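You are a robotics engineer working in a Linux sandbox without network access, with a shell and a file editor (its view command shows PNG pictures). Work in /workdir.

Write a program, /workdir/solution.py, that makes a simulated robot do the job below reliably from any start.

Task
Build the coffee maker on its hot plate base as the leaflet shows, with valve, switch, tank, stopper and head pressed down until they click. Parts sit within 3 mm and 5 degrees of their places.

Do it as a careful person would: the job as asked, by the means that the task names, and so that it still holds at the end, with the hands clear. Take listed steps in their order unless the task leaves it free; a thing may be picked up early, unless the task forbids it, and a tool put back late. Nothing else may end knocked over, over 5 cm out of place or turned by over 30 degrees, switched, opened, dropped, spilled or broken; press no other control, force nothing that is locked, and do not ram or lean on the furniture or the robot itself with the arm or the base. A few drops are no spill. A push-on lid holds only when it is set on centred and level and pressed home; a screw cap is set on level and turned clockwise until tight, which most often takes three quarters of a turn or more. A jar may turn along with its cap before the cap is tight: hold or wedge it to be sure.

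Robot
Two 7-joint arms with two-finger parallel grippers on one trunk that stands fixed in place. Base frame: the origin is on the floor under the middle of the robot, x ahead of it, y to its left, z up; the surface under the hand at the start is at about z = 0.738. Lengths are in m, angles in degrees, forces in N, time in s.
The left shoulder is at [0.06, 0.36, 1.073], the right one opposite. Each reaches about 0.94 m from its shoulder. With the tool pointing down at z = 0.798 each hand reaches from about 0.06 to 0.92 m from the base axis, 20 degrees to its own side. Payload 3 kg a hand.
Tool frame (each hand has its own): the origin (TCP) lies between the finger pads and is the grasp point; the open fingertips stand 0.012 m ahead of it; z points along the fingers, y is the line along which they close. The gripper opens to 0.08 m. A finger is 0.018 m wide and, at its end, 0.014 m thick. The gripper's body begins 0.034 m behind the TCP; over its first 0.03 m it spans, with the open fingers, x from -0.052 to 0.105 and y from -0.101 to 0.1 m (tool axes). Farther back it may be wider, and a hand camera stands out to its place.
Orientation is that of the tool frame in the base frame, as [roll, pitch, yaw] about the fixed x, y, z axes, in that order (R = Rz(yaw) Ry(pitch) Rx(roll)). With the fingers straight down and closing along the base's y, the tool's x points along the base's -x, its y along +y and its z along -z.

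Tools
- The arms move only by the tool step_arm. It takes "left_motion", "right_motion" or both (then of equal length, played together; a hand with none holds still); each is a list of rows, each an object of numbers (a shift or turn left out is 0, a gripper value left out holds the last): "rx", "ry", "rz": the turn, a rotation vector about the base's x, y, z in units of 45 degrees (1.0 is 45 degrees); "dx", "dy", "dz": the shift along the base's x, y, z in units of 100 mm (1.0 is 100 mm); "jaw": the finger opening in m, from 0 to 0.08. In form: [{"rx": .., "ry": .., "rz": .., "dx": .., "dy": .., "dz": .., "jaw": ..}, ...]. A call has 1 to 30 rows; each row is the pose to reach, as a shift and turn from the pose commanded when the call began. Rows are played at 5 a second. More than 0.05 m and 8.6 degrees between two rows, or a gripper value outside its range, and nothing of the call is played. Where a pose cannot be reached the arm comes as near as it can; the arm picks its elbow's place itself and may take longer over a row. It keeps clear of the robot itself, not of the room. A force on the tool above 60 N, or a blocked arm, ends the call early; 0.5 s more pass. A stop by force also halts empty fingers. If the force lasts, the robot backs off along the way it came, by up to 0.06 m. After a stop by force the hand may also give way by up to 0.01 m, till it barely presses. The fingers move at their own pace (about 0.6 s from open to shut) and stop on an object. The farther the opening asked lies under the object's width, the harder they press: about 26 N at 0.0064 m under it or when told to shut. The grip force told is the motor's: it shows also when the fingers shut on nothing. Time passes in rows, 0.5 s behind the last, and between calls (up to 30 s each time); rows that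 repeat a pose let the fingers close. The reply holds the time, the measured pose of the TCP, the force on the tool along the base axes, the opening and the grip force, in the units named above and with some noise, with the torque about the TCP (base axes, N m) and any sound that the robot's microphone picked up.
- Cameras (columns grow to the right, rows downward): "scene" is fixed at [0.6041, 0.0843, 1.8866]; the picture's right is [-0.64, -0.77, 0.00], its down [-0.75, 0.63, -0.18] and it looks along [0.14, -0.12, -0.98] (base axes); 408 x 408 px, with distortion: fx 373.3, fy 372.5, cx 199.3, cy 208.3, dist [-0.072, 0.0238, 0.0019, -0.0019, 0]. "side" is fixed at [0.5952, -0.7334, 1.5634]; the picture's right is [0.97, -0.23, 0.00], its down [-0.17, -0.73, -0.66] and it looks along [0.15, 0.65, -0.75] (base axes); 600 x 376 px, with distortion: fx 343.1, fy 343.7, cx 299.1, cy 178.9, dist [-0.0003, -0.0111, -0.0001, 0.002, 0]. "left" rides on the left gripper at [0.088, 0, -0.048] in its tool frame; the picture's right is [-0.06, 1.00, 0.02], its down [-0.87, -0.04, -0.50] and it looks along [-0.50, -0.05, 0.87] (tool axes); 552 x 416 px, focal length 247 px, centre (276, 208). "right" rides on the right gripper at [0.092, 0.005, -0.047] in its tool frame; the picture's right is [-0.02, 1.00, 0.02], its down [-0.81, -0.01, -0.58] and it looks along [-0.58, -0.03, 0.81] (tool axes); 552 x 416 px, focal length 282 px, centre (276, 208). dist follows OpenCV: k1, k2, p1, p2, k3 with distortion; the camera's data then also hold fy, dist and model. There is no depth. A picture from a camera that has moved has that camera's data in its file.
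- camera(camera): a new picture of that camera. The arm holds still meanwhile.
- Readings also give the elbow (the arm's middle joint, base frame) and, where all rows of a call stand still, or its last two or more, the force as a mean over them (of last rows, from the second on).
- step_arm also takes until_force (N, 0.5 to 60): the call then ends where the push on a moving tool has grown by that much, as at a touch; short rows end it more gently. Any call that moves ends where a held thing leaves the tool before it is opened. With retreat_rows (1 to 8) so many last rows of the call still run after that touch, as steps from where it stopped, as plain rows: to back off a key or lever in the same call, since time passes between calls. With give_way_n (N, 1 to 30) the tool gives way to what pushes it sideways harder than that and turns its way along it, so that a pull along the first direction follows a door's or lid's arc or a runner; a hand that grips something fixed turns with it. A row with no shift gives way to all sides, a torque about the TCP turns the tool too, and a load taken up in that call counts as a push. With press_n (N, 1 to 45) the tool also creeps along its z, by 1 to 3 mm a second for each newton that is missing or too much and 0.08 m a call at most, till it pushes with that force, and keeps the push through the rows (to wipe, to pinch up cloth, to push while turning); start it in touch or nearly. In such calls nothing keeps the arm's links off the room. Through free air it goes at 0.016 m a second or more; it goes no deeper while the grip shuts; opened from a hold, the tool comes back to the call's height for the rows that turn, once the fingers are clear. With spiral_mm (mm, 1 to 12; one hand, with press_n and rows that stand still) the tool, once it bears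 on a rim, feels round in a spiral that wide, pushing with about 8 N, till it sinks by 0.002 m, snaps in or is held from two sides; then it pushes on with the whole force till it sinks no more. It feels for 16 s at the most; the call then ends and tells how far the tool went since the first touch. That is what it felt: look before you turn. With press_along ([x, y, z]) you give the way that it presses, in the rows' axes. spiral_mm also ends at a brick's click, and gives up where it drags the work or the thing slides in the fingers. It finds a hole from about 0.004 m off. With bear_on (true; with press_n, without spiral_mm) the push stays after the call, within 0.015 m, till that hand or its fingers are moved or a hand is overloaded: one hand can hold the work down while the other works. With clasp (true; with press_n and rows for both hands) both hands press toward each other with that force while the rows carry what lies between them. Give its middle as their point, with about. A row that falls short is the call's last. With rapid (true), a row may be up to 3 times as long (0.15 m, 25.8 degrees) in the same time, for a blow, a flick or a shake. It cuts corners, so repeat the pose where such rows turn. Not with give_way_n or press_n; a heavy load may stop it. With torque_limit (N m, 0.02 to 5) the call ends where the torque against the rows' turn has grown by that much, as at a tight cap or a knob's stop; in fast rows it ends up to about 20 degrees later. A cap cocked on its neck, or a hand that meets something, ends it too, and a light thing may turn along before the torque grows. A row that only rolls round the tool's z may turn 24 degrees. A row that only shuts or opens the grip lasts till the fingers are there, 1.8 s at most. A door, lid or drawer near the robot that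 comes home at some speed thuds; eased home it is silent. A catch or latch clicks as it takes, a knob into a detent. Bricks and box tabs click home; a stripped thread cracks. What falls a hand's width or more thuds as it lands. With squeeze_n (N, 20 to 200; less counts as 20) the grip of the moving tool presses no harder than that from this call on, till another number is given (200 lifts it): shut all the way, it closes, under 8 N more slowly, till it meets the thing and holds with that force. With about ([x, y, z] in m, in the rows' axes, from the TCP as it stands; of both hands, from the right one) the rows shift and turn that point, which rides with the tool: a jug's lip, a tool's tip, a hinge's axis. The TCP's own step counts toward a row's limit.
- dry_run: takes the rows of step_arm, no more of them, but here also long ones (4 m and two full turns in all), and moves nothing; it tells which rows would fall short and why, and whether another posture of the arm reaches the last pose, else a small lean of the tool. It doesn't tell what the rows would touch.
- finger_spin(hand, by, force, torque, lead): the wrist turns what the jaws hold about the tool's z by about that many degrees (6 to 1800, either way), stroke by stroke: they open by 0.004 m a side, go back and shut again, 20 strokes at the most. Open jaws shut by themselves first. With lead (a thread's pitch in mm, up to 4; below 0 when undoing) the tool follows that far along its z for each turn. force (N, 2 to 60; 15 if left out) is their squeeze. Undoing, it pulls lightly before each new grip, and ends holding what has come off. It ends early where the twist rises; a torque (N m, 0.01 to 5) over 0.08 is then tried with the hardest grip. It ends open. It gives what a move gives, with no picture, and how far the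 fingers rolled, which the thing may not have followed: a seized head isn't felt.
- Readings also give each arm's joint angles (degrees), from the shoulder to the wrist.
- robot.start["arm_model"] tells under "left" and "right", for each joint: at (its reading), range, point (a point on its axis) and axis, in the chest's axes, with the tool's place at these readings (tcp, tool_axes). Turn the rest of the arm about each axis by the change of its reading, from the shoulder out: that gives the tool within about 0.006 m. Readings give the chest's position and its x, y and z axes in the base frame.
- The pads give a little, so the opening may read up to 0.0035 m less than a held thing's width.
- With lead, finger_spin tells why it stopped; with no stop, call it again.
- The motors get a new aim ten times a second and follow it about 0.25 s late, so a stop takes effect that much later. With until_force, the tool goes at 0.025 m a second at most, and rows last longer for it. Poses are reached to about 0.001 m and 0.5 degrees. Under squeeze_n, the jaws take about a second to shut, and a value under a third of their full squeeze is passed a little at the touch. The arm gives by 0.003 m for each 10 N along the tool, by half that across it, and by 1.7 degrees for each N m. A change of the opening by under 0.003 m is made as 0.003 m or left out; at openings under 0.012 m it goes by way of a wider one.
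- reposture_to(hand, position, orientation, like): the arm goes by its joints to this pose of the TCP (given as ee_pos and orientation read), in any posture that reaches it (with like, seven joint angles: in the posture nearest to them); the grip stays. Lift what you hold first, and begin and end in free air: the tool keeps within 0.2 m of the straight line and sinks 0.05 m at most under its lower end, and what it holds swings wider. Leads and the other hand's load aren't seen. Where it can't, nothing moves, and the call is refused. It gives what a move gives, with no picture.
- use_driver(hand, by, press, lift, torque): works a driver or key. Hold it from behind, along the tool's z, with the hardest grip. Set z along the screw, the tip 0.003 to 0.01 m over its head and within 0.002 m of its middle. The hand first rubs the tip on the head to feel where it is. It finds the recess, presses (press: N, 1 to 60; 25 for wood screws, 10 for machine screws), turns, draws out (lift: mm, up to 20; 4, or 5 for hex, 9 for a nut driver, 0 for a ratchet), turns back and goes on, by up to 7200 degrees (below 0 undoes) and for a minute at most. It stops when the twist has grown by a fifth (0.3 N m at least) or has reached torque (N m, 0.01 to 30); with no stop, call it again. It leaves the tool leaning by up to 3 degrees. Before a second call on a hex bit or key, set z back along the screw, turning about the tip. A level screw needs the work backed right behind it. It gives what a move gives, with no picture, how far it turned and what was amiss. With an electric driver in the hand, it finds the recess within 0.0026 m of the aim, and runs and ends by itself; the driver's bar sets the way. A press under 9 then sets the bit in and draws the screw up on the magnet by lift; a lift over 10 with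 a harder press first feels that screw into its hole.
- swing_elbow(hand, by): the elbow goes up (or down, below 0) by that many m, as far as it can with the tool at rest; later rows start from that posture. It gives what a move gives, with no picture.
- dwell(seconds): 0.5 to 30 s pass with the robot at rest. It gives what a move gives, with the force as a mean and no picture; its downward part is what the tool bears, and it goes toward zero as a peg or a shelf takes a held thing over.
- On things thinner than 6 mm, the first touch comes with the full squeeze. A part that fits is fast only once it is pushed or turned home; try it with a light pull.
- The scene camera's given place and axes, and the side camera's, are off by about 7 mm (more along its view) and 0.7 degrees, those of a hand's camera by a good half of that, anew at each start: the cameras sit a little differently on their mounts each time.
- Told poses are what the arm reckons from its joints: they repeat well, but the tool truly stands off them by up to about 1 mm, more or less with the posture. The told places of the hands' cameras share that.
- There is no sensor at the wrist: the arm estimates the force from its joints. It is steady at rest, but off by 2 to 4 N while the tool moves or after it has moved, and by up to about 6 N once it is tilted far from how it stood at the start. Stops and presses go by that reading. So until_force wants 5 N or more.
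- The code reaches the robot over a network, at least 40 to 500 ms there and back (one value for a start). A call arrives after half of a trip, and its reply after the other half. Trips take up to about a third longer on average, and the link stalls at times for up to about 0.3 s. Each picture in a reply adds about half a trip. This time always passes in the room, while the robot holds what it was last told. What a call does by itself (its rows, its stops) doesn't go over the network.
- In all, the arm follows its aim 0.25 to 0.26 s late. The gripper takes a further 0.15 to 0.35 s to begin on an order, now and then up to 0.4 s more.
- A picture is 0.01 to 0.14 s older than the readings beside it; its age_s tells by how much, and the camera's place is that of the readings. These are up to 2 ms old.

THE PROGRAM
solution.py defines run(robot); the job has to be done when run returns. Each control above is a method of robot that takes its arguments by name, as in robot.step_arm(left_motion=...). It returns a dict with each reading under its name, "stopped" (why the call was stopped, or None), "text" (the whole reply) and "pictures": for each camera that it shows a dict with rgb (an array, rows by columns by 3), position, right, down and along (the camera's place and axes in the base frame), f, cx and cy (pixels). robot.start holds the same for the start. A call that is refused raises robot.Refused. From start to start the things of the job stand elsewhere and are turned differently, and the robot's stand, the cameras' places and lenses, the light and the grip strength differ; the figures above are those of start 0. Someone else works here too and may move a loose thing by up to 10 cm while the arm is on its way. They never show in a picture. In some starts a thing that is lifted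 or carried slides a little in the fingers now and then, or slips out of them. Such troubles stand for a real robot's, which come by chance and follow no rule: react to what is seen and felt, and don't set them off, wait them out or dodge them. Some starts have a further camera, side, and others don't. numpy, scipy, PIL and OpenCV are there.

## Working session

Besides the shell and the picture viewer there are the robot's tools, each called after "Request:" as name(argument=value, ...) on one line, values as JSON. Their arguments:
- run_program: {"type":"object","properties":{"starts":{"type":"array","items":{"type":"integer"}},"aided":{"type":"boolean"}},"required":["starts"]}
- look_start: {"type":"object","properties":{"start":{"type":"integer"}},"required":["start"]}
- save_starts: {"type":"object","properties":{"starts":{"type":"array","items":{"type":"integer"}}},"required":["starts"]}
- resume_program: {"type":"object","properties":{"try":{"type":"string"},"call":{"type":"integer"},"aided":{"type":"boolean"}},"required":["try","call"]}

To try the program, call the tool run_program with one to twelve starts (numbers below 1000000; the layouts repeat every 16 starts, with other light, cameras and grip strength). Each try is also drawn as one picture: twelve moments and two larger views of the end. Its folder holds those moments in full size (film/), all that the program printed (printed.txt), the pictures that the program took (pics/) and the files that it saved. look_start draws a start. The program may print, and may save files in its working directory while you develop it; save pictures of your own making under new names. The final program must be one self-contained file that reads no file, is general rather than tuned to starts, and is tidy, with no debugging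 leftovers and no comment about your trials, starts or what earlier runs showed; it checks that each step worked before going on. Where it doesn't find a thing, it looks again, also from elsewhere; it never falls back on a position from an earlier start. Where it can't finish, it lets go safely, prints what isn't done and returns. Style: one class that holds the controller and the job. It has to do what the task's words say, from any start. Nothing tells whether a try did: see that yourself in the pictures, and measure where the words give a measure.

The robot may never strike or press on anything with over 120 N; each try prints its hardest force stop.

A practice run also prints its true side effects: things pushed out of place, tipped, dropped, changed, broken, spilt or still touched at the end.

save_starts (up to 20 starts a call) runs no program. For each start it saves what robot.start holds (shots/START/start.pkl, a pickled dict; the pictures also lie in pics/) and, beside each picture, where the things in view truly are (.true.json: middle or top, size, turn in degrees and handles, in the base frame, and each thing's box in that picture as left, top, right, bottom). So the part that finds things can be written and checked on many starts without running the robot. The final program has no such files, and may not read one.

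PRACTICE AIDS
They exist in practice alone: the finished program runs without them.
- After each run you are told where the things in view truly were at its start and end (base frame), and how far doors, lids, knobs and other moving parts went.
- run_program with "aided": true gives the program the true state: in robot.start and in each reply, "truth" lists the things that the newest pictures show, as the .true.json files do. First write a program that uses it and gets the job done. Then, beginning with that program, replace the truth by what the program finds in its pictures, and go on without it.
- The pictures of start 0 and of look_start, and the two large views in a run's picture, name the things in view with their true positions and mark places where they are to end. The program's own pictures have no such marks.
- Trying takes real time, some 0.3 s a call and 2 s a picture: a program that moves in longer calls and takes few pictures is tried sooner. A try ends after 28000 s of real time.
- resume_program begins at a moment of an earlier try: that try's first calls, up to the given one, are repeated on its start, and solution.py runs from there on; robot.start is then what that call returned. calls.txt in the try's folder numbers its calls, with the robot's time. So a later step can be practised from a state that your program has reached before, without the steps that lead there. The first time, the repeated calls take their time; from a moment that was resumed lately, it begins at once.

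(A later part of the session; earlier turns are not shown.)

```bash
cd /workdir && cat src/d_motion.py
```

```text
    # ------------------------------------------------------------------ the robot

    def call(self, control, **arguments):
        reply = getattr(self.robot, control)(**arguments)
        if 'left_ee_pos' in reply:
            self.reply = reply
        self.clicked |= any(sound in str(reply.get('heard')) for sound in ('snap', 'click'))
        return reply

    def tool(self, hand):
        pose = self.shift(*np.asarray(self.reply[hand + '_ee_pos']) * 1000)
        pose[:3, :3] = Rotation.from_euler('xyz', self.reply[hand + '_orientation'], degrees=True).as_matrix()
        return pose

    def width(self, hand):
        return self.reply[hand + '_width'] * 1000

    def load(self, hand):
        return self.held if self.held and self.held.hand == hand else None

    def force(self, hand):
        return np.asarray(self.reply.get(hand + '_mean force', self.reply[hand + '_wrist_force']), float)

    def look(self, hand):
        return self.make_view(hand, self.call('camera', camera=hand)['pictures'][hand])

    def play(self, hand, poses, jaw=None, **options):
        """Plays tool poses as rows and keeps track of the commanded pose; tells whether they all ran."""
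        for first in range(0, len(poses), 30):
            start, rows, batch = self.aims[hand], [], poses[first:first + 30]
            for pose in batch:
                numbers = np.r_[(pose - start)[:3, 3] / 100, self.rotation(pose @ inv(start)) / 45]
                rows.append(dict(zip(('dx', 'dy', 'dz', 'rx', 'ry', 'rz'), numbers.round(6).tolist())))
                if jaw is not None:
                    rows[-1]['jaw'] = float(np.clip(jaw, 0, 80)) / 1000
            stopped = self.call('step_arm', **{hand + '_motion': rows}, **options)['stopped']
            self.aims[hand] = self.tool(hand) if stopped or 'measured one' in self.reply['text'] else batch[-1]
            if stopped and "row's line" in stopped:
                line = np.linspace([start] + batch[:-1], batch, 50).reshape(-1, 4, 4)
                self.aims[hand] = line[np.linalg.norm((line - self.tool(hand))[:, :3, 3], axis=1).argmin()]
            if stopped:
                return False
        return True

    def twist(self, hand, tool):
        """The hand's turn about the vertical, counted so that it never passes the wrist's stop."""
        heading = np.degrees(np.arctan2(*(tool[:3, 3] - self.shoulders[hand])[1::-1]))
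        middle = heading - 45 * SIDES[hand]
        turn = np.degrees(np.arctan2(-tool[1, 0] - tool[0, 1], tool[1, 1] - tool[0, 0]))
        return middle + (turn - middle + 180) % 360 - 180

    def between(self, hand, start, goal, step, eased=True):
        """Poses on the straight way to a goal, at most `step` mm and 7.5 degrees apart."""
        twist = self.twist(hand, goal) - self.twist(hand, start)
        lean = self.rotation(goal @ inv(self.turn(z=twist) @ start))
        way = (goal - start)[:3, 3]
        count = int(np.ceil(max(np.linalg.norm(way) / step, np.hypot(twist, np.linalg.norm(lean)) / 7.2, 0.1)))
        paces = np.convolve(np.ones(count), np.ones(min(count + 1, 3) if eased else 1))
        poses = []
        for share in np.cumsum(paces) / paces.sum():
            poses.append(self.turn(*share * lean) @ self.turn(z=share * twist) @ start)
            poses[-1][:3, 3] = start[:3, 3] + share * way
        return poses

    def move(self, hand, *goals, step=40, hold=1, **options):
        stops = [self.aims[hand], *goals]
        poses = [pose for a, b in zip(stops, goals) for pose in self.between(hand, a, b, step)]
        return self.play(hand, poses + poses[-1:] * hold, **options)

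    def lower(self, hand, goal, steps=3):
        """Comes down onto a pose in short steps, each of which takes out what the arm is off by."""
        drop = self.aims[hand][2, 3] - goal[2, 3]
        shift, turn = np.zeros(3), np.zeros(3)
        for height in np.linspace(min(drop, 2.5 * steps), 0, steps + 1)[1:]:
            aim = self.turn(*turn) @ goal
            aim[:3, 3] = goal[:3, 3] + shift + height * UP
            if not self.move(hand, aim, step=5, until_force=8):
                return False
            shift += 0.7 * ((goal - self.tool(hand))[:3, 3] + height * UP)
            turn += 0.5 * self.rotation(goal @ inv(self.tool(hand)))
        return True

    def rise(self, hand, height, **options):
        return self.move(hand, self.shift(z=height) @ self.aims[hand], **{'step': 12, **options})

    def set_jaw(self, hand, opening, **options):
        return self.play(hand, [self.aims[hand]] * 3, jaw=opening, **options)

    def press(self, hand, limit=FULL_PUSH, travel=30, slide=-np.inf):
        """Pushes straight down, harder step by step, till a click or the limit; then eases off.

        Over the first `slide` mm it stays gentle: a part that sticks there would strike hard once it gave.
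        """
        start, idle = self.aims[hand], self.force(hand)
        inward = self.unit((self.shoulders[hand] - start[:3, 3]) * (1, 1, 0))
        push = np.zeros(3)
        while not self.clicked:
            sunk = start[2, 3] - self.tool(hand)[2, 3]
            spare = (GENTLE_PUSH if sunk < slide else limit) - push[2]
            way = 0.33 * min(15, spare + 2) * (0.15 * inward - UP) + push * (0.12, 0.12, 0)
            if spare < 3 or sunk > travel or not self.move(hand, self.shift(*way) @ self.aims[hand], step=2, hold=2):
                break
            push = self.force(hand) - idle
        self.move(hand, self.shift(z=self.tool(hand)[2, 3] - start[2, 3]) @ start, step=6)

    def rest_pose(self, hand):
        return self.shift(470, 420 * SIDES[hand], self.table + 370) @ DOWN

    def park(self, hand):
        """Takes the hand to its own side and puts the arm in its resting posture."""
        rest = self.rest_pose(hand)
        if np.linalg.norm((self.tool(hand) - rest)[:3, 3]) > 10:
            self.travel(hand, rest)
            self.call('reposture_to', hand=hand, position=(rest[:3, 3] / 1000).tolist(),
                      orientation=[180, 0, 180], like=REST_JOINTS)
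            self.aims[hand] = self.tool(hand)

    def travel(self, hand, goal, jaw=None):
        route = self.route(hand, self.aims[hand], goal, max(self.width(hand), jaw or 0))
        if route is None:
            raise RuntimeError('no free way for the hand')
        if not self.move(hand, *route, step=30 if self.held else 42, jaw=jaw):
            raise RuntimeError(self.reply['stopped'])

    # ------------------------------------------------------------------ planning

    def posture(self, hand, tools):
        """Wrist and elbow for tool poses, with the elbow up, and the strain; above 1 is out of reach."""
        tools = np.reshape(tools, (-1, 4, 4))
        back, ahead, shoulder = tools[:, :3, 0], tools[:, :3, 2], self.shoulders[hand]

        def across(vectors, axes):
            return self.unit(vectors - axes * (vectors * axes).sum(-1, keepdims=True))

        def angle(a, b):
            return np.degrees(np.arccos(np.clip((a * b).sum(1), -1, 1)))

        flange = tools[:, :3, 3] - HAND_LENGTH * ahead
        offset = across((flange - shoulder) * (1, 1, 0), ahead)
        for _ in range(12):
            wrist = flange - WRIST_OFFSET * offset
            span = np.linalg.norm(wrist - shoulder, axis=1, keepdims=True)
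            line = (wrist - shoulder) / span
            dip = np.arccos(np.clip((FOREARM ** 2 + span ** 2 - UPPER_ARM ** 2) / (2 * FOREARM * span), -1, 1))
            elbow_line, axis = (line * np.cos(a) - across(UP, line) * np.sin(a)
                                for a in (dip, dip + np.radians(FOREARM_BEND)))
            offset = self.unit(offset + 0.8 * across(axis, ahead))
        roll = angle(across(-ahead, axis), across(UP, axis))
        spin = np.degrees(np.arctan2((np.cross(offset, back) * ahead).sum(1), -(offset * back).sum(1)))
        spin = np.abs((spin * SIDES[hand] + 225) % 360 - 180)
        strain = np.max([(span[:, 0] - 640) / 68, (400 - span[:, 0]) / 100, (45 - angle(axis, ahead)) / 31,
                         (roll - 30) / 65, (spin - 100) / 54, 0 * roll], axis=0)
        return Record(wrist=wrist, elbow=wrist - FOREARM * elbow_line, strain=strain)

    def obstacles(self, poses, without=None, grain=9.0):
        cloud = np.vstack([self.apply(pose, self.models[name].cloud)
                           for name, pose in poses.items() if name != without] + [self.backdrop])
        cells = np.floor(cloud / grain).astype(np.int64) @ (1 << 40, 1 << 20, 1)
        return cloud[np.unique(cells, return_index=True)[1]].astype(np.float32)

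    @staticmethod
    def gap(points, boxes):
        """The least distance from points to boxes (low, high), up to 40 mm; below 0 inside."""
        for axis in range(3):
            along = points[:, axis]
            points = points[(along > boxes[:, axis].min() - 40) & (along < boxes[:, axis + 3].max() + 40)]
        x, y, z = (np.maximum(boxes[:, [axis]] - points[:, axis], points[:, axis] - boxes[:, [axis + 3]])
                   for axis in range(3))
        inside = np.maximum(np.maximum(x, y), z).min(initial=0)
        return inside or np.sqrt(sum(np.maximum(way, 0) ** 2 for way in (x, y, z)).min(initial=1600))

    def hand_gap(self, points, opening, margin=3):
        """How near the fingers and, less a margin, the palm come to points in the tool's frame."""
        beside = np.c_[points[:, 0], np.abs(points[:, 1]) - opening / 2, points[:, 2]]
        return min(self.gap(beside, self.models['finger'].boxes[:, 1:]),
                   self.gap(points, self.models['palm'].boxes[:, 1:]) - margin)

    def clearance(self, hand, tool, opening, cloud, load=None):
        """How near the hand, the forearm and the load, even if it sags, come to the cloud; and to the table."""
        arm = self.posture(hand, tool)
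        local = self.apply(inv(tool), cloud)
        gaps = [self.hand_gap(local, opening), self.palm_height(tool), arm.wrist[0, 2] - self.table - 85]
        high = cloud[cloud[:, 2] > arm.wrist[0, 2] - 125]
        for point in np.linspace(arm.wrist[0], arm.elbow[0], 9)[:5]:
            gaps.append(np.linalg.norm(high - point, axis=1).min(initial=200) - 80)
        if load:
            model, sag = self.models[load.name], -load.sag * (tool @ load.pose)[2, :3]
            box = np.r_[model.low + np.minimum(sag, 0), model.high + np.maximum(sag, 0)]
            gaps.append(self.gap(self.apply(inv(load.pose), local), box[None]))
            gaps.append(self.apply(tool @ load.pose, model.cloud[::5])[:, 2].min() - self.table)
        return min(gaps)

    def route(self, hand, start, goal, opening):
        """Stops on a free way between two poses: straight if it can be, else higher or round about."""
        cloud, load, machine = self.obstacles(self.poses), self.load(hand), self.poses.get('base', np.eye(4))[:3, 3]
        ends = [(end[:3, 3], self.clearance(hand, end, opening, cloud, load) - 3) for end in (start, goal)]
        limit, tried = max(1.05, self.posture(hand, [start, goal]).strain.max() + 0.03), {}

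        def free(a, b, margin):
            leg = a.tobytes(), b.tobytes(), margin
            if leg not in tried:
                poses = self.between(hand, a, b, 20, False)
                tried[leg] = self.posture(hand, poses).strain.max() < limit and all(
                    self.clearance(hand, pose, opening, cloud, load)
                    > min(margin, *(gap + 0.15 * np.linalg.norm((pose[:3, 3] - at)[:2]) for at, gap in ends))
                    for pose in poses[2::3] + poses[1::3] + poses[::3])
            return tried[leg]

        def exits(end, lift):
            inward, away = self.unit(np.array([self.shoulders[hand] - end[:3, 3], end[:3, 3] - machine]) * (1, 1, 0))
            steps = [pull * inward for pull in (0, 50, 120, -60)] + [push * away for push in (60, 130)]
            return [self.shift(*step + UP * max(0, lift - end[2, 3])) @ end for step in steps]

        def effort(way):
            return np.linalg.norm(np.diff([start, *way, goal], axis=0)[:, :3, 3] * (2, 2, 1), axis=1).sum()

        ways = [way for lift in min(start[2, 3], goal[2, 3]) + np.arange(0, 440, 40)
                for way in product(exits(start, lift), exits(goal, lift))]
        ways.sort(key=effort)
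        for margin in (25, 12, 4):
            if free(start, goal, margin):
                return [goal]
            for a, b in ways:
                if free(start, a, margin) and free(goal, b, margin) and free(a, b, margin):
                    return [a, b, goal]
        return None

    def tip_height(self, tool, opening):
        """How high over the table the lowest corner of the fingertips is."""
        return tool[2, 3] + TIP * tool[2, 2] - np.abs(tool[2, :2]) @ (9, opening / 2 + 14) - self.table

    def palm_height(self, tool):
        palm = self.models['palm'].boxes
        lowest = np.minimum(palm[:, 1:4] * tool[2, :3], palm[:, 4:] * tool[2, :3]).sum(1).min()
        return tool[2, 3] + lowest - self.table - 2

    @staticmethod
    def lowest_tips(level):
        """How low the fingertips may go for a part that rests at a level over the table."""
        return level + 2.3 if level > 10 else 0.8

    def grips(self, name, source):
        """All ways to hold a part, cheapest first; those that differ only by a round part's turn go together."""
        part, found, lying = PARTS[name], [], self.tilt(source) > LYING
        level = self.bottom(name, source) - self.table
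        for number, (x, y, floor, turn, width, most, cost) in enumerate(part.grips):
            width, most = width * self.scale, 135 if lying else most
            opening = min(80, max(13, width + 10))
            slant = 1.3 if lying and width < 6 else 0.7 * (name == 'jug' and 'head' in self.built)
            flips = (0, 180) if lying or x or y or not part.round else (0,)
            for lean, flip in product(range(-most, most + 1, 5), flips):
                pose = self.turn(z=turn + flip) @ self.turn(y=lean) @ DOWN
                depth = TIP * np.cos(np.radians(lean)) + 9 * abs(np.sin(np.radians(lean)))
                overlap = self.models[name].high[2] - floor * self.scale
                pose[:3, 3] = np.array([x, y, floor]) * self.scale + UP * depth
                pose[:2, 3] -= pose[:2, 2] * np.clip(TIP - overlap, 0, 3)
                if (source @ pose)[2, 2] > LEVEL and not (part.round and y):
                    continue
                lift = max(0, self.lowest_tips(level) - self.tip_height(source @ pose, opening))
                pose[:3, 3] += lift * source[2, :3]
                if lift < 12 and self.hand_gap(self.apply(inv(pose), self.models[name].cloud), opening, 1) > -1.5:
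                    found.append([Record(pose=self.turn(z=a) @ pose, width=width, opening=opening, kind=(number, flip),
                                         cost=cost + (lean / 20) ** 2, slant=slant)
                                  for a in range(0, 360, 15 if part.round else 360)])
        return sorted(found, key=lambda alike: alike[0].cost)

    def over(self, pose, grip, height):
        """The tool's pose at a height over a grip; under an overhang the hand has to come in at a slant."""
        tool = pose @ grip.pose
        return self.shift(*-0.7 * height * grip.slant * tool[:2, 2], height) @ tool

    def rate(self, hand, grip, pose, lift, cloud):
        """The cost of holding a part at a pose by a grip and of lifting it from there."""
        tool = pose @ grip.pose
        if tool[2, 2] > LEVEL or self.tip_height(tool, grip.opening) < 0.5 or self.palm_height(tool) < 1:
            return np.inf
        tools = [self.over(pose, grip, z) for z in np.linspace(0, lift, 2 + int(lift / 60))]
        strain = self.posture(hand, tools).strain.max()
        if strain > 1 + 0.08 * grip.slant:
            return np.inf
        gap = np.inf
        for tool in tools:
            gap = min(gap, self.clearance(hand, tool, grip.opening, cloud))
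            if gap < 1:
                return np.inf
        return 4 * strain ** 3 + 12 / gap + abs(self.twist(hand, tools[0])) / 180

    def plan(self, name, poses, spots=None):
        """The best hand and grip to bring a part to its seat, or to one of some spots; a round part may end turned."""
        source, cloud = poses[name], self.obstacles(poses, without=name, grain=3.0)
        targets, lift = ([self.seat(name)], PARTS[name].entry + 30) if spots is None else (spots, 60)
        best = Record(cost=np.inf)
        for alike, hand in product(self.grips(name, source), SIDES):
            if alike[0].cost + 0.6 > best.cost or (alike[0].cost >= ROUGH and spots is None):
                break
            picks = [self.rate(hand, grip, source, 60, cloud) for grip in alike]
            cost = alike[0].cost + min(picks) + 10 * self.failed_grips.count((name, hand, alike[0].kind))
            for target in targets:
                if cost + 0.6 >= best.cost:
                    break
                places = [self.rate(hand, grip, target, lift, cloud) for grip in alike]
                if cost + min(places) < best.cost:
                    best = Record(cost=cost + min(places), name=name, hand=hand, pick=alike[np.argmin(picks)],
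                                  place=alike[np.argmin(places)], spot=None if spots is None else target)
                cost += 0.1
        return best if best.cost < np.inf else None

    def vantage(self, hand, point, distance, views):
        """A free pose nearby from which the hand's camera sees a point, and from another side than in the views."""
        eye, cloud = inv(np.median(self.brackets[hand], axis=0)), self.obstacles(self.poses)
        twist, tools, costs = self.twist(hand, self.aims[hand]), [], []
        for turn, lean, spot, far in product(range(-150, 181, 30), (-30, -15, 0, 15), PICTURE_SPOTS, (1, 1.3, 1.7)):
            tool = self.turn(y=lean) @ self.turn(z=twist + turn) @ DOWN
            tool[:3, 3] = point - self.apply(tool @ eye, np.r_[spot, 1] * distance * far)
            effort = np.linalg.norm((tool - self.aims[hand])[:3, 3]) / 3 + abs(self.twist(hand, tool) - twist)
            tools.append(tool)
            costs.append(effort + abs(lean) + 150 * far + 40 * np.linalg.norm(spot))
        sights = self.unit((tools @ eye)[:, :3, 3] - point)
        novelty = np.full(len(tools), 0.6)
        for view in views:
            novelty = np.minimum(novelty, np.linalg.norm(sights - self.unit(self.eye(view)[:3, 3] - point), axis=1))
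        hidden, load = self.cast(list(self.poses.items()), point, sights)[0] > UNKNOWN, self.load(hand)
        for index in np.argsort(costs - 500 * novelty + 250 * hidden):
            tool = tools[index]
            if self.posture(hand, tool).strain[0] < 0.85 and self.clearance(hand, tool, 80, cloud, load) > 30:
                return tool
        raise RuntimeError('no free place to look from')

    def side_look(self, view):
        """A free pose near that of a view, from which the camera sees the machine past the part in the hand."""
        hand, cloud, options = view.camera, self.obstacles(self.poses), [(0, view.tool)]
        back = self.unit(view.tool[:3, 0] * (1, 1, 0))
        for x, y, z in product((0, 70, 140), (-190, -140, -90, 90, 140, 190), (0, 50)):
            step = self.shift(*x * back + y * view.tool[:3, 1] + z * UP)
            tool = step @ view.tool
            in_reach = self.posture(hand, tool).strain[0] < 0.9
            if in_reach and self.clearance(hand, tool, view.opening, cloud, self.held) > 20:
                imagined = Record(**{**vars(view), 'told': step @ view.told,
                                     'hands': [(name, step @ pose) for name, pose in view.hands]})
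                options.append((sum(len(self.expected_edges(imagined, name, self.poses, 6).points) ** 0.7
                                    for name in ('base', 'tube', 'head') if name in self.built), tool))
        return max(options, key=lambda option: option[0])[1]

    def free_spots(self, name, stances, count):
        """Places on the table with room all round the part in one of the stances, the handiest first."""
        model, source = self.models[name], self.poses.get(name, stances[0])
        others = KDTree(self.obstacles(self.poses, without=name)[:, :2])
        (x0, x1), (y0, y1) = BENCH
        options = []
        for x, y, stance in product(range(x0, x1, 30), range(y0, y1, 30), stances):
            pose = self.shift(x - stance[0, 3], y - stance[1, 3]) @ stance
            outline = self.apply(pose, model.cloud[::7])[:, :2]
            if (outline @ self.room[:, :2].T + self.room[:, 2]).max() < 0:
                room = others.query(outline)[0].min() - 3
                if room > 15:
                    effort = abs(x - 640) + 0.5 * abs(y) + 0.2 * np.linalg.norm((pose - source)[:2, 3])
                    options.append((effort - 2 * min(room, 70), pose))
        spots = np.zeros((0, 4, 4))
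        for _, pose in sorted(options, key=lambda option: option[0]):
            if (np.linalg.norm((pose - spots)[:, :2] * (100, 100, 100, 1), axis=(1, 2)) > 50).all():
                spots = np.r_[spots, [pose]]
        return spots[:count]

    def upright(self, pose):
        return self.shift(*pose[:2, 3], self.table) @ self.turn(z=self.yaw(pose))

    def stances(self, name, tilt, turns):
        """A fallen part's pose, raised or lowered to a tilt, with its top toward each of some directions."""
        pose = self.poses[name]
        ahead = self.turn(z=-np.degrees(np.arctan2(pose[1, 2], pose[0, 2]))) @ pose
        return [self.grounded(name, self.turn(z=turn) @ self.turn(y=tilt - self.tilt(pose)) @ ahead) for turn in turns]

    def own_move(self, name, poses):
        """A move of a part to a place on the table where it is better to take.

        A fallen part is raised so far that it stands up by itself when it is let go.
        """
        source = poses[name]
        if not self.plan(name, poses, [source]):
            return None
        goals, stances = None, [self.upright(self.seat(name)), self.upright(source)]
        if self.tilt(source) > LYING:
            stances = self.stances(name, 90 if name == 'tube' else self.tilt(source), (70, -70, 130, -130))
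            if name != 'tube':
                goals = self.free_spots(name, self.stances(name, 8, range(0, 360, 40)), 300)
                plan = self.plan(name, poses, goals)
                if plan:
                    return plan
        for spot in self.free_spots(name, stances, 32):
            plan = self.plan(name, poses, [spot])
            if plan and self.plan(name, {**poses, name: spot}, goals):
                return plan
        return None

    def pushes(self, name, source, heading, cloud):
        """The ways to set the shut fingers down behind a part that is to slide toward a heading, cheapest first."""
        body, found = self.apply(source, self.models[name].cloud), []
        frame = self.shift(*body.mean(0)[:2]) @ self.turn(z=heading)
        local = self.apply(inv(frame), body)
        for turn, side, (roll, lean) in product((0, 90, 180, 270), (0, -7, 7), PUSH_LEANS):
            thick, wide = BLADE[::-1] if turn % 180 else BLADE
            behind = self.apply(frame, (local[np.abs(local[:, 1] - side) < wide + 3, 0].min() - thick - 4, side, 0))
            tool = self.shift(*behind) @ self.turn(roll, lean) @ self.turn(z=heading + turn) @ DOWN @ self.shift(z=-TIP)
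            tool[2, 3] += self.lowest_tips(body[:, 2].min() - self.table) + 0.7 - self.tip_height(tool, 0)
            push = Record(pose=inv(source) @ tool, opening=0, slant=0, kind=heading)
            cost = np.hypot(lean, roll) / 10 + abs(side)
            found += [Record(cost=cost + self.rate(hand, push, source, 60, cloud), name=name, hand=hand, pick=push)
                      for hand in SIDES if (name, hand, heading) not in self.failed_grips]
        return sorted((plan for plan in found if plan.cost < np.inf), key=lambda plan: plan.cost)

    def shove(self, name, poses):
        """A push that slides a part out of a tight corner, to where it can be taken."""
        source, cloud = poses[name], self.obstacles(poses, without=name, grain=3.0)
        body, ways = self.apply(source, self.models[name].cloud[::3]), {}
        others = KDTree(cloud[cloud[:, 2] > body[:, 2].min() + 2])
        least = min(3, others.query(body)[0].min() - 0.5)
        for heading in round(self.yaw(poses['base'])) + np.arange(0, 360, 15):
            for length in range(5, 150, 5):
                step = self.shift(*length * self.turn(z=heading)[:3, 0])
                room = min(60, others.query(self.apply(step, body), distance_upper_bound=60)[0].min())
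                if room < least or (self.room @ np.r_[self.apply(step, body.mean(0))[:2], 1]).max() > 0:
                    break
                if length % 25 == 0:
                    ways.setdefault(heading, []).append((length - 2 * room, length, step @ source))
        for heading in sorted(ways, key=lambda heading: min(ways[heading])[0]):
            plans = self.pushes(name, source, heading, cloud)[:8]
            for _, _, spot in sorted(ways[heading]):
                plan = next((plan for plan in plans if all(self.rate(plan.hand, plan.pick, pose, 60, cloud) < np.inf
                                                           for pose in np.linspace(spot, source, 8))), None)
                if plan and self.plan(name, {**poses, name: spot}, [spot]):
                    return Record(**vars(plan), spot=spot)
        return None

    def clear_way(self, name, move):
        """A move on the table of a neighbour that keeps the hand from taking a part, or from a move of it."""
        source = self.poses[name]
        loose = [other for other in PARTS if other not in self.built + [name]
                 and (other + ' stand' not in SHAPES or self.tilt(self.poses[other]) > LYING)]
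        near = sorted(loose, key=lambda other: np.linalg.norm((self.poses[other] - source)[:2, 3]))[:5]
        near = [other for other in near if self.plan(other, self.poses, [self.poses[other]])]
        for group in [[other] for other in near] + [near[:count + 1] for count in range(1, len(near))]:
            rest = {other: pose for other, pose in self.poses.items() if other not in group}
            wish = self.plan(name, rest) or move(name, rest)
            for other in group if wish else ():
                pose = self.poses[other]
                stances = [pose] if self.tilt(pose) > LYING else [self.upright(self.seat(other)), self.upright(pose)]
                clear = [spot for spot in [pose, *self.free_spots(other, stances, 40)] if np.isfinite(
                    self.rate(wish.hand, wish.pick, source, 60, self.obstacles({other: spot}, grain=3.0)))]
                plan = clear and clear[0] is not pose and self.plan(other, self.poses, clear)
                if plan:
                    return plan
        return None

    def detour(self, name):
        """A move on the table, of the part itself or of a neighbour, after which the part is better to take."""
        for move in (self.own_move, self.shove):
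            plan = move(name, self.poses) or self.clear_way(name, move)
            if plan:
                return plan
        self.lost[name] = self.poses[name]
        raise RuntimeError('there is no way to take it')

    def bottom(self, name, pose):
        return self.apply(pose, self.models[name].cloud)[:, 2].min()

    def grounded(self, name, pose):
        """The pose, raised or lowered till the part rests on the table."""
        return self.shift(z=self.table - self.bottom(name, pose)) @ pose

    def seat(self, name):
        """Where a part belongs, from the pose of the part that carries it."""
        part = PARTS[name]
        return self.poses[part.on] @ self.shift(*np.array(part.at) * self.scale)
```

```bash
cd /workdir && cat src/e_job.py
```

```text
    # ------------------------------------------------------------------ keeping track of things

    def look_from(self, hand, tool):
        """A picture from a pose; empty fingers open to be out of the way."""
        self.travel(hand, tool, jaw=None if self.load(hand) else 80)
        return self.look(hand)

    def look_over_bench(self, forward=0):
        views = []
        self.park_both()
        for hand, side in SIDES.items():
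            for x, y, z, twist, lean in SURVEY:
                place = self.shift(x + forward, 60 - side * y, z + 40 * ('tube' in self.built))
                views.append(self.look_from(hand, place @ self.turn(y=lean) @ self.turn(z=-side * twist) @ DOWN))
            self.park(hand)
        return views

    def survey(self):
        """Finds all parts, and learns from them how the cameras sit, the table's height and the parts' size."""
        missing = []
        for forward, enough in ((0, SURE), (-45, SURE), (30, FOUND)):
            views = self.look_over_bench(forward)
            self.poses, self.mounts, missing = {}, {hand: np.eye(4) for hand in SIDES}, ['base']
            self.set_scale(1.0)
            self.calibrate(views, [], (24, 24, 12, 6, 3))
            self.balance(views)
            self.poses['base'] = self.search('base', views, rise=8).pose
            self.table = self.poses['base'][2, 3]
            if self.calibrate(views, ['base'], (12, 12, 8, 8, 5, 3, 3)) < 0.7:
                self.poses, self.table = {}, TABLE_HEIGHT
                continue
            for name in SEARCH_ORDER:
                found, stand = self.search(name, views), name + ' stand'
                if found.score > enough:
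                    self.poses[name] = found.pose
                    if stand in SHAPES:
                        self.poses[stand] = self.search(stand, views, found.pose[:2, 3:] + (-9, 9)).pose
            missing = [name for name in PARTS if name not in self.poses]
            if not missing:
                self.refine_survey(views)
                return
        raise RuntimeError('cannot find the ' + ', '.join(missing))

    def refine_survey(self, views):
        """Fits all parts together, at last along with close views of the base, which tell heights best."""
        names = ['base'] + [name for name in PARTS if name != 'tube']
        self.calibrate(views, names, (4, 3, 2))
        self.map_bench(views)
        top = self.apply(self.poses['base'], UP * BASE_TOP)
        close = [view for hand in SIDES for view in self.inspect(hand, top, 125)]
        self.calibrate(views + 3 * close, names, (6, 4, 3, 2))
        self.sight_tube(views)

    def inspect(self, hand, point, distance, count=2):
        """Pictures of a point from several sides."""
        self.make_way_for(hand)
        views = []
        for _ in range(count):
            views.append(self.look_from(hand, self.vantage(hand, point, distance, views)))
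        return views

    def sight_tube(self, views):
        """The tube leans a little in its hole."""
        found = self.fit({'tube': self.poses['tube']}, views, (0.3, 0.3, 0.3, 1, 1, 0), spans=(9, 4, 2.5))
        if found.score > FOUND:
            self.poses['tube'] = found.pose

    def check_loose(self, views, without=None):
        """Notes the loose parts that should be plain to see in the views, but are not."""
        for name in PARTS:
            if name in self.poses and name not in self.built and name != without:
                model, pose = self.models[name], self.poses[name]
                near = [view for view in views if self.project(view, self.apply(pose, model.cloud[::5]))[1].mean() > 0.7
                        and np.linalg.norm((self.eye(view) - pose)[:2, 3]) < 260]
                found = self.fit({name: pose}, near, (2, 2, 0, 0, 0, 2), spans=(4, 2.5))
                if found.count > 25 and found.score < 0.3:
                    self.lost[name] = pose

    def sight_part(self, name, views):
        """Refines the place of a part that is about to be taken; the last view has to show it there."""
        found, freed = (self.fit({name: self.poses[name]}, views[-1:], (2, 2, height, 0, 0, 3)) for height in (0, 1.5))
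        if freed.score > found.score + 0.15:
            found = freed
        if found.score < FOUND:
            self.lost[name] = self.poses[name]
            raise RuntimeError(f'the {name} is not where it was')
        self.poses[name] = self.fit(found.poses, views, (1.2, 1.2, 0, 0, 0, 3), spans=(4, 2.5)).pose

    def sight_machine(self, views, carrier='base'):
        """Refines the place of all that is built, and then of the part that is to carry the next one."""
        for marks in (('base', 'switch'), ('base', 'switch', 'head')):
            guess = {name: self.poses[name] for name in marks if name in self.built}
            found = self.fit(guess, views, (1.5, 1.5, 0, 0, 0, 1))
            if found.count > 100:
                break
        if found.score > 0.35:
            change = found.pose @ inv(self.poses['base'])
            self.poses.update({name: change @ self.poses[name] for name in self.built if name in self.poses})
        elif found.count > 60:
            self.lost['base'] = self.poses['base']
            raise RuntimeError('the base is not where it was')
        if 'tube' in self.built:
            self.sight_tube(views)
        if carrier != 'base':
            own = self.fit({carrier: self.poses[carrier]}, views, (1, 1, 0, 0, 0, 0.5))
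            if own.score > FOUND and own.count > 40:
                self.poses[carrier] = own.pose

    def find_again(self, name):
        """Looks for a thing near where it was last known; if that fails or keeps misleading, all over the bench."""
        self.sought.append(name)
        last = self.lost[name]
        hand = self.held.hand if self.held else 'left' if last[1, 3] > 0 else 'right'
        point = np.r_[last[:2, 3], self.table + 30]
        for reach in (140, 260, None) if self.sought.count(name) % 3 else (None, 140):
            views = self.inspect(hand, point, 150 + reach, 3) if reach else self.look_over_bench()
            area = np.add(point[:2, None], (-reach, reach)) if reach else BENCH
            found = self.search_anyhow(name, views, area)
            if found.score > FOUND:
                self.poses.update(found.poses)
                del self.lost[name]
                return
        raise RuntimeError(f'cannot find the {name}')

    def search_anyhow(self, name, views, area):
        """Searches for the machine as far as it is built, or for a part: on the table, on the base or in its seat."""
        known = self.poses
        group = self.built if name == 'base' else [name]
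        self.poses = {other: pose for other, pose in known.items() if other not in group}
        if name == 'base':
            top = 'head' if 'head' in self.built else 'base'
            riders = {other: inv(known[top]) @ known[other] for other in group}
            found = self.search(top, views, area, self.shift(z=known[top][2, 3]), riders=riders)
        else:
            found = self.search(name, views, area, rise=2 * (name + ' stand' in SHAPES))
            for level in (0, BASE_TOP * self.scale):
                if found.score < 0.85:
                    found = max(found, self.search_fallen(name, views, area, level), key=lambda fit: fit.merit)
            if PARTS[name].on in self.built:
                seated = self.fit({name: self.seat(name)}, views, (3, 3, 4, 3, 3, 3))
                if seated.count > 40 and seated.score > found.score:
                    found = seated
        self.poses = known
        return found

    # ------------------------------------------------------------------ handling a part

    def make_way_for(self, hand):
        self.park('left' if hand == 'right' else 'right')

    def carried(self):
        return self.tool(self.held.hand) @ self.held.pose

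    def droop(self, name, tool, pose):
        """The angles through which a part's weight may swing it in the fingers, and how much lower it then reaches."""
        centre = self.apply(pose, self.models[name].centre)
        most = min(range(-90, 91, 10), key=lambda a: self.apply(tool @ self.turn(y=a), centre)[2] + abs(a) / 10)
        swings = np.linspace(0, most, abs(most) // 10 + 1)
        bottoms = [self.bottom(name, tool @ self.turn(y=swing) @ pose) for swing in swings]
        return swings, bottoms[0] - min(bottoms)

    def approach(self, plan):
        """Brings the fingers down to a part, guided by sight."""
        name, hand, grip = plan.name, plan.hand, plan.pick
        self.make_way_for(hand)
        self.failed_grips.append((name, hand, grip.kind))
        self.travel(hand, self.over(self.poses[name], grip, 60), jaw=grip.opening)
        self.failed_grips.pop()
        view = self.look(hand)
        self.sight_part(name, [view])
        self.check_loose([view], without=name)
        if self.lost:
            raise RuntimeError('something nearby was moved')
        self.move(hand, self.over(self.poses[name], grip, 28), step=12)
        self.sight_part(name, [view, self.look(hand)])
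        goal = self.poses[name] @ grip.pose
        self.move(hand, self.over(self.poses[name], grip, 24))
        if not self.lower(hand, goal, 2) and (self.tool(hand) - goal)[2, 3] > 2.5:
            self.failed_grips.append((name, hand, grip.kind))
            self.lost[name] = self.poses[name]
            raise RuntimeError('the fingers met something')

    def push_aside(self, plan):
        way = (plan.spot - self.poses[plan.name])[:2, 3]
        self.approach(plan)
        self.move(plan.hand, self.shift(*way) @ self.aims[plan.hand], step=4, until_force=8)
        self.rise(plan.hand, 60)
        self.lost[plan.name] = plan.spot

    def close_on(self, hand, grip):
        """Shuts the jaws till they hold the grip's width; fingertips that catch on a wider ledge go a little higher."""
        for _ in range(3):
            self.set_jaw(hand, 0, squeeze_n=SOFT_GRIP)
            excess = self.width(hand) - grip.width
            if abs(excess) < min(2.5, 0.7 * grip.width):
                return True
            self.set_jaw(hand, grip.opening)
            if excess < 0:
                break
            self.rise(hand, 1)
        return False

    def grasp(self, plan):
        """Takes hold of a part; it is then bound for its seat, or for a spot on the table."""
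        name, hand, grip = plan.name, plan.hand, plan.pick
        self.approach(plan)
        tool, aim = self.tool(hand), self.aims[hand]
        if not self.close_on(hand, grip):
            self.failed_grips.append((name, hand, grip.kind))
            self.lost[name] = self.poses[name]
            raise RuntimeError('the grasp missed')
        self.sought.clear()
        # The jaws centre the part between them; across that line it stays as it lay.
        off = inv(self.poses[name] @ grip.pose) @ self.shift(z=(self.aims[hand] - aim)[2, 3]) @ tool
        pose = inv(plan.place.pose @ self.shift(off[0, 3], 0, off[2, 3]) @ self.turn(y=self.rotation(off)[1]))
        anchor = self.aims[hand] if self.in_seat(name, 20, 6, 30) else None
        swings, sag = self.droop(name, tool, pose)
        self.held = Record(hand=hand, name=name, pose=pose, grip=plan.place, width=self.width(hand),
                           origin=self.poses.pop(name) @ grip.pose @ inv(plan.place.pose), spot=plan.spot, misses=0,
                           anchor=anchor, swings=swings, sag=sag)

    def pick(self, plan):
        self.grasp(plan)
        pose = self.held.pose
        self.set_jaw(plan.hand, 0, squeeze_n=FULL_GRIP)
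        self.rise(plan.hand, 60)
        self.check_grip(self.look(plan.hand))
        slide = self.held.pose @ inv(pose)
        if max(np.linalg.norm(slide[:3, 3]), np.linalg.norm(self.rotation(slide))) > 9:
            self.bind_for_origin()

    def bind_for_origin(self):
        """Has a badly held part put back, so that it can be taken anew."""
        if self.held.name + ' stand' not in SHAPES:
            self.held.spot = self.held.origin

    def check_grip(self, view=None):
        """Makes sure that the part is still held, and sees whether it has slid in the fingers."""
        held = self.held
        if self.width(held.hand) < max(held.width - 4, 0.4 * held.width):
            self.lost[held.name], self.held = self.carried(), None
            raise RuntimeError(f'the {held.name} slipped out')
        if not view:
            return
        pose = held.pose
        still = self.fit({held.name: view.tool @ pose}, [view], FIRM, view.tool, (4, 3, 2.5))
        if still.score > SURE:
            return
        # The simplest account of the picture is taken: a slide, else a slide with a swing.
        bar, swings = max(still.score + 0.25, 0.65), (0, -10, 10, -20, 20, *held.swings[3:])
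        for slack, swing, drop in [(SLID, 0, 0), *product([SWUNG], swings, range(0, 31, 6))]:
            guess = self.shift(z=-drop) @ view.tool @ self.turn(y=swing) @ inv(held.grip.pose)
            found = self.fit({held.name: guess}, [view], slack, view.tool, (20, 12, 7, 4, 2.5))
            if found.score > bar and found.score * found.count > 1.3 * still.score * still.count:
                bar, held.pose = found.score + 0.05, inv(view.tool) @ found.pose
            if bar > 0.85:
                break
        if np.linalg.norm(self.rotation(held.pose @ inv(pose))) > ASKEW:
            self.bind_for_origin()
            raise RuntimeError(f'the {held.name} has swung in the fingers')

    def carry(self, place):
        """Takes the part to a pose in the air and looks at it; one that may swing is first looked at higher up."""
        hand = self.held.hand
        for height in np.arange(self.held.sag, 15, -10):
            above = self.shift(z=height) @ place @ inv(self.held.pose)
            if self.posture(hand, above).strain[0] < 1:
                self.travel(hand, above)
                self.check_grip(self.look(hand))
                break
        self.travel(hand, place @ inv(self.held.pose))
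        view = self.look(hand)
        self.check_grip(view)
        return view

    def let_go(self):
        """Opens the jaws; the hand first rises a little, or its fingertips would drag the part aside."""
        held, pose = self.held, self.carried()
        self.rise(held.hand, 1.2 + np.clip((self.tool(held.hand) - self.aims[held.hand])[2, 3], 0, 15))
        self.set_jaw(held.hand, held.grip.opening)
        self.poses[held.name], self.held = pose, None
        self.move(held.hand, self.over(self.aims[held.hand] @ inv(held.grip.pose), held.grip, 50), step=12)

    def landing(self):
        """The pose in which to set the part down; one that has swung goes where the hand can best turn it back."""
        held, cloud = self.held, self.obstacles(self.poses, grain=3.0)
        grip = Record(pose=inv(held.pose), opening=held.grip.opening, slant=0)
        swing, spots = self.rotation(held.pose @ held.grip.pose)[1], [held.spot]
< truncated 2 characters >      if abs(swing) > ASKEW:
            stances = [self.grounded(held.name, self.turn(z=a) @ held.spot) for a in range(0, 360, 45)]
            spots += list(self.free_spots(held.name, stances, 60))
        for rest, spot in product(np.linspace(0, swing, 7), spots):
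            pose = spot @ grip.pose @ self.turn(y=rest) @ held.pose
            pose[2, 3] += self.bottom(held.name, spot) - self.bottom(held.name, pose)
            if self.rate(held.hand, grip, pose, 50, cloud) < np.inf:
                return pose
        return held.spot

    def set_down(self):
        """Sets the part on its spot; one that was tilted, or would not go in, is then looked at afresh."""
        held, spot = self.held, self.landing()
        self.carry(self.shift(z=50) @ spot)
        self.move(held.hand, self.shift(z=20) @ spot @ inv(held.pose), step=10)
        self.lower(held.hand, self.shift(z=-0.8) @ spot @ inv(held.pose))
        self.let_go()
        if spot[2, 3] < self.table + 15 and self.tilt(spot) < LYING:
            self.poses[held.name] = self.upright(self.poses[held.name])
        if held.misses > 2 or max(self.tilt(held.origin), self.tilt(spot)) > LYING:
            self.lost[held.name] = self.poses[held.name]

    def nudge(self, name):
        """Moves a part that sits a little off to the middle of its seat; tells whether a hand could get at it."""
        seat = self.seat(name)
        plan = self.plan(name, self.poses, [seat])
        if not plan:
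            return False
        if PARTS[name].round:
            seat = seat @ self.turn(z=self.yaw(inv(seat) @ self.poses[name]))
        plan.place = plan.pick
        self.grasp(plan)
        self.rise(plan.hand, 1)
        self.lower(plan.hand, self.shift(z=0.5) @ seat @ inv(self.held.pose))
        self.let_go()
        self.review(plan.hand, name)
        return True

    def descend(self, target):
        """Goes down till the part bears on something; gives how high over the target that is."""
        height = np.inf
        for _ in range(4):
            before, height = height, (self.carried() - target)[2, 3]
            if height < 2 or height > before - 1:
                break
            self.rise(self.held.hand, -height - 8, step=2 if height < 30 else 5, until_force=6)
            self.held.anchor = self.tool(self.held.hand)
            self.check_grip()
        return (self.carried() - target)[2, 3]

    def mouth(self, name):
        """The pose at which a part starts to go in; the tank and the spray arm have to meet the tube's top."""
        seat = self.seat(name)
        top = self.apply(inv(seat) @ self.poses['tube'], UP * self.models['tube'].high[2]) if name in ON_TUBE else None
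        if name == 'tank':
            seat = seat @ self.shift(*top[:2])
        elif name == 'arm':
            swing = -np.degrees(0.75 * top[1] / SOCKET_TO_SADDLE)
            seat = seat @ self.shift(*top[:2]) @ self.turn(z=swing) @ self.shift(x=-ON_TUBE[name] * self.scale)
        elif name in ('switch', 'valve'):
            # A hand that bears down yields away from its shoulder, so it aims a little short.
            seat = self.shift(*1.2 * self.unit((self.shoulders[self.held.hand] - seat[:3, 3])[:2])) @ seat
        return self.shift(z=PARTS[name].entry * self.scale) @ seat

    def bring(self):
        """Carries the part over its seat and lines it up there by sight."""
        hand, name = self.held.hand, self.held.name
        view = self.carry(self.shift(z=30) @ self.mouth(name))
        if name in ('tank', 'cover'):
            self.travel(hand, self.side_look(view))
            self.sight_machine([self.look(hand)], PARTS[name].on)
            self.carry(self.shift(z=30) @ self.mouth(name))
        else:
            self.sight_machine([view], PARTS[name].on)
            self.move(hand, self.shift(z=12) @ self.mouth(name) @ inv(self.held.pose), step=8, until_force=8)
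            self.check_grip()
            view = self.look(hand)
            self.sight_machine([view], PARTS[name].on)
        if name == 'valve':
            found = self.fit({name: view.tool @ self.held.pose}, [view], (2, 2, 0, 0, 0, 0))
            if found.score > FOUND:
                self.held.pose = inv(view.tool) @ found.pose

    def dab(self):
        """Sets the part down lightly all round its mouth till it slips in; a valve is pushed over the chamfer."""
        hand, name = self.held.hand, self.held.name
        mouth, (pitch, depth) = self.mouth(name), DABS[name]
        points = sorted(((0.866 * b, -a - b / 2) for a, b in product(range(-3, 4), repeat=2)),
                        key=lambda point: np.hypot(1.1 * point[0], point[1] + 0.05))
        for count, point in enumerate(points[:19]):
            if count:
                self.rise(hand, 9)
            aim = mouth @ self.shift(*pitch * np.array(point)) @ inv(self.held.pose)
            self.move(hand, self.shift(z=7) @ aim, step=8)
            self.lower(hand, self.shift(z=3) @ aim, 2)
            self.descend(self.shift(z=1 - depth) @ mouth)
            if name == 'valve' and 1 < (mouth - self.carried())[2, 3] <= depth:
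                self.press(hand, limit=18, travel=depth)
            if count == 6:
                self.check_grip(self.look(hand))
            if (mouth - self.carried())[2, 3] > depth:
                return
        raise RuntimeError('it does not slip in')

    def square_up(self):
        """Brings a part that is over the tube's top in line with its seat; the tube goes along."""
        name, here = self.held.name, self.shift(*self.carried()[:3, 3])
        across = self.shift(*(self.seat(name) - here)[:2, 3])
        swing = self.turn(z=self.yaw(self.seat(name) @ inv(self.mouth(name))))
        self.move(self.held.hand, across @ here @ swing @ inv(here) @ self.aims[self.held.hand], step=2)

    def insert(self):
        """Lowers the part into its seat, feels for the hole if need be, and presses it till it clicks."""
        hand, name = self.held.hand, self.held.name
        part, seat = PARTS[name], self.seat(name)
        self.clicked = False
        if name in DABS:
            self.dab()
        else:
            self.lower(hand, self.shift(z=3) @ self.mouth(name) @ inv(self.held.pose))
        if name in ON_TUBE:
            self.square_up()
        height = self.descend(seat)
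        if name != 'valve' and height > ENGAGED * part.lip > 0 and not self.clicked:
            self.play(hand, [self.aims[hand]] * 3, press_n=10, spiral_mm=3, press_along=[0, 0, -1])
            self.aims[hand] = self.tool(hand)
            height = self.descend(seat)
        if part.push and height < part.lip - CHAMFER:
            self.press(hand, slide=height - CATCHES.get(name, np.inf))
        self.check_grip(None if self.clicked or not part.push else self.look(hand))
        enough = 15 if name in ('cone', 'mesh') else max(4, ENGAGED * part.lip)
        if not self.clicked and (name == 'head' or (self.carried() - seat)[2, 3] > enough):
            raise RuntimeError('it did not go in')

    def leave_stuck(self):
        """A machine that is gone from under a part that was just in it hangs on that part: both are set down."""
        name = self.held.name
        self.move(self.held.hand, self.held.anchor, step=4, until_force=15)
        self.let_go()
        self.lost[name] = self.poses[name]

    def push_home(self, name):
        """Presses on a part that sits in its seat with the fingertips."""
        height, turn, opening = PARTS[name].push
        cloud = self.obstacles(self.poses, without=name, grain=3.0)
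        top = self.shift(z=height * self.scale + TIP + 3)
        pushes = [(hand, Record(pose=top @ self.turn(z=a) @ self.turn(y=lean) @ DOWN,
                                opening=opening, cost=abs(lean) / 3, slant=0))
                  for hand, a, lean in product(SIDES, range(turn, 360, 180 if opening else 30), (0, -10, 10))]
        costs = [push.cost + self.rate(hand, push, self.poses[name], 40, cloud) for hand, push in pushes]
        if min(costs) == np.inf:
            raise RuntimeError('there is no way to press on it')
        hand, push = pushes[np.argmin(costs)]
        self.make_way_for(hand)
        self.travel(hand, self.over(self.poses[name], push, 40), jaw=opening)
        self.sight_part(name, [self.look(hand)])
        self.lower(hand, self.poses[name] @ push.pose)
        self.rise(hand, -16, step=2, until_force=6)
        self.press(hand, slide=(self.poses[name] - self.seat(name))[2, 3] - max(CATCHES.values()))
        self.rise(hand, 50)
        self.poses[name][2, 3] = self.seat(name)[2, 3]
        self.review(hand, name)

    def review(self, hand, name):
        """Looks at a part that was put in, and at the machine; a jug is looked at along with its stopper."""
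        model, spin, riders = self.models[name], not PARTS[name].round, {}
        if name == 'jug' and 'stopper' in self.built:
            riders['stopper'] = inv(self.poses[name]) @ self.seat('stopper')
        top = self.apply(self.poses[name], (*model.centre[:2], model.high[2] + 6))
        views = self.inspect(hand, top, 170 + model.radius / 2)
        self.sight_machine(views, PARTS[name].on)
        found, sunk = (self.fit({name: pose, **{other: pose @ place for other, place in riders.items()}},
                                views, (across, across, 1, 1, 1, 3 * spin), spans=(10, 5, 2.5))
                       for pose, across in ((self.poses[name], 4), (self.seat(name), 1)))
        if sunk.score > found.score + 0.05:
            found = sunk
        if found.score > FOUND:
            self.poses.update(found.poses)
        elif not self.clicked:
            self.lost[name] = self.poses[name]
            raise RuntimeError(f'the {name} is not to be seen in its seat')

    def in_seat(self, name, height, across, angle=4):
        off = inv(self.seat(name)) @ self.poses[name]
        turn = self.tilt(off) if PARTS[name].round else np.linalg.norm(self.rotation(off))
        return np.linalg.norm(off[:2, 3]) < across and abs(off[2, 3]) < height and turn < angle

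    # ------------------------------------------------------------------ the job

    def advance(self, name):
        """Does the next thing that a part needs; tells whether it is then in place."""
        if 'base' in self.lost and self.held and self.held.anchor is not None:
            self.leave_stuck()
        for other in list(self.lost):
            self.find_again(other)
        if not self.held and PARTS[name].push and name != 'head' and self.in_seat(name, PARTS[name].lip - 1.5, 3.5, 8):
            self.push_home(name)
            return self.clicked
        if not self.held and not PARTS[name].push and self.in_seat(name, 2.5, 6, 12):
            return True
        if not self.held:
            if name in TWOFOLD and abs(self.yaw(inv(self.seat(name)) @ self.poses[name])) > 90:
                self.poses[name] = self.poses[name] @ self.turn(z=180)
            plan = self.plan(name, self.poses)
            if not plan and name == 'tube' and self.tilt(self.poses[name]) > 70:
                self.poses[name] = self.poses[name] @ self.shift(z=self.models[name].high[2]) @ self.turn(y=180)
                plan = self.plan(name, self.poses)
            plan = plan or self.detour(name)
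            if not plan.pick.opening:
                self.push_aside(plan)
                return False
            self.pick(plan)
        self.held.misses += 1
        if self.held.misses > 2:
            self.bind_for_origin()
        if self.held.spot is not None:
            self.set_down()
            return False
        hand = self.held.hand
        self.bring()
        self.insert()
        self.let_go()
        self.review(hand, name)
        return self.clicked if PARTS[name].push else self.in_seat(name, 2.5, 6, 12)

    def back_off(self):
        """Lifts a hand that is down among the things; a part that is built in stays where it is."""
        if self.held and self.held.name in self.built:
            self.let_go()
        cloud = self.obstacles(self.poses)
        for hand in SIDES:
            for _ in range(6):
                if self.clearance(hand, self.tool(hand), self.width(hand), cloud, self.load(hand)) > 15:
                    break
                self.rise(hand, 40)

    def centre(self, name, limits=(1.3, 1.5, 1.8)):
        """Sees to it that a part with play sits well within its tolerance; the stopper takes the jug along."""
        if name == 'stopper':
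            self.poses['jug'][:2, 3] = self.seat('jug')[:2, 3]
        if name in LOOSE_FIT:
            for across in limits:
                if self.in_seat(name, 2.5, across, 1.8 * across) or not self.nudge(name):
                    break
            if not self.in_seat(name, 2.5, 2.5):
                raise RuntimeError('it sits too far off its place')
            self.poses[name] = self.shift(z=self.seat(name)[2, 3] - self.table) @ self.upright(self.poses[name])
        elif name != 'tube':
            self.poses[name] = self.seat(name)
        return True

    def install(self, name):
        pressed = self.clicked and PARTS[name].push and not self.held
        return (pressed or self.advance(name)) and self.centre(name)

    def recheck(self, name):
        """Looks again at a loose part that later steps may have jolted, and sets it right."""
        self.review('right' if self.poses['base'][1, 0] < 0 else 'left', name)
        return self.centre(name, (1.8, 2.0))

    def persist(self, step, name):
        """Goes on with a step through troubles; tells whether it came to be done."""
        self.clicked = False
        for _ in range(TRIES):
            try:
                if self.held:
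                    self.check_grip()
                self.back_off()
                if step(name):
                    return True
            except (RuntimeError, self.robot.Refused) as trouble:
                print(f'{name}: {trouble}')
        return False

    def build(self):
        self.survey()
        for name in PARTS:
            if not self.persist(self.install, name):
                return
            self.built.append(name)
            if name == 'head':
                self.persist(self.recheck, 'jug')
        if not self.persist(self.recheck, 'jug'):
            self.built.remove('jug')

    def put_back(self):
        if self.held:
            self.held.spot = self.held.origin
            self.set_down()

    def park_both(self):
        for hand in SIDES:
            self.park(hand)

    def run(self):
        """Builds as far as it can; whatever stops it, the hands are then emptied and taken clear."""
        for step in (self.build, self.back_off, self.put_back, self.back_off, self.park_both):
            try:
                step()
            except Exception as trouble:
                print('Stopped:', trouble)
        left = [name for name in PARTS if name not in self.built]
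        print('Not done: ' + ', '.join(left) if left else 'The coffee maker is built.')
```

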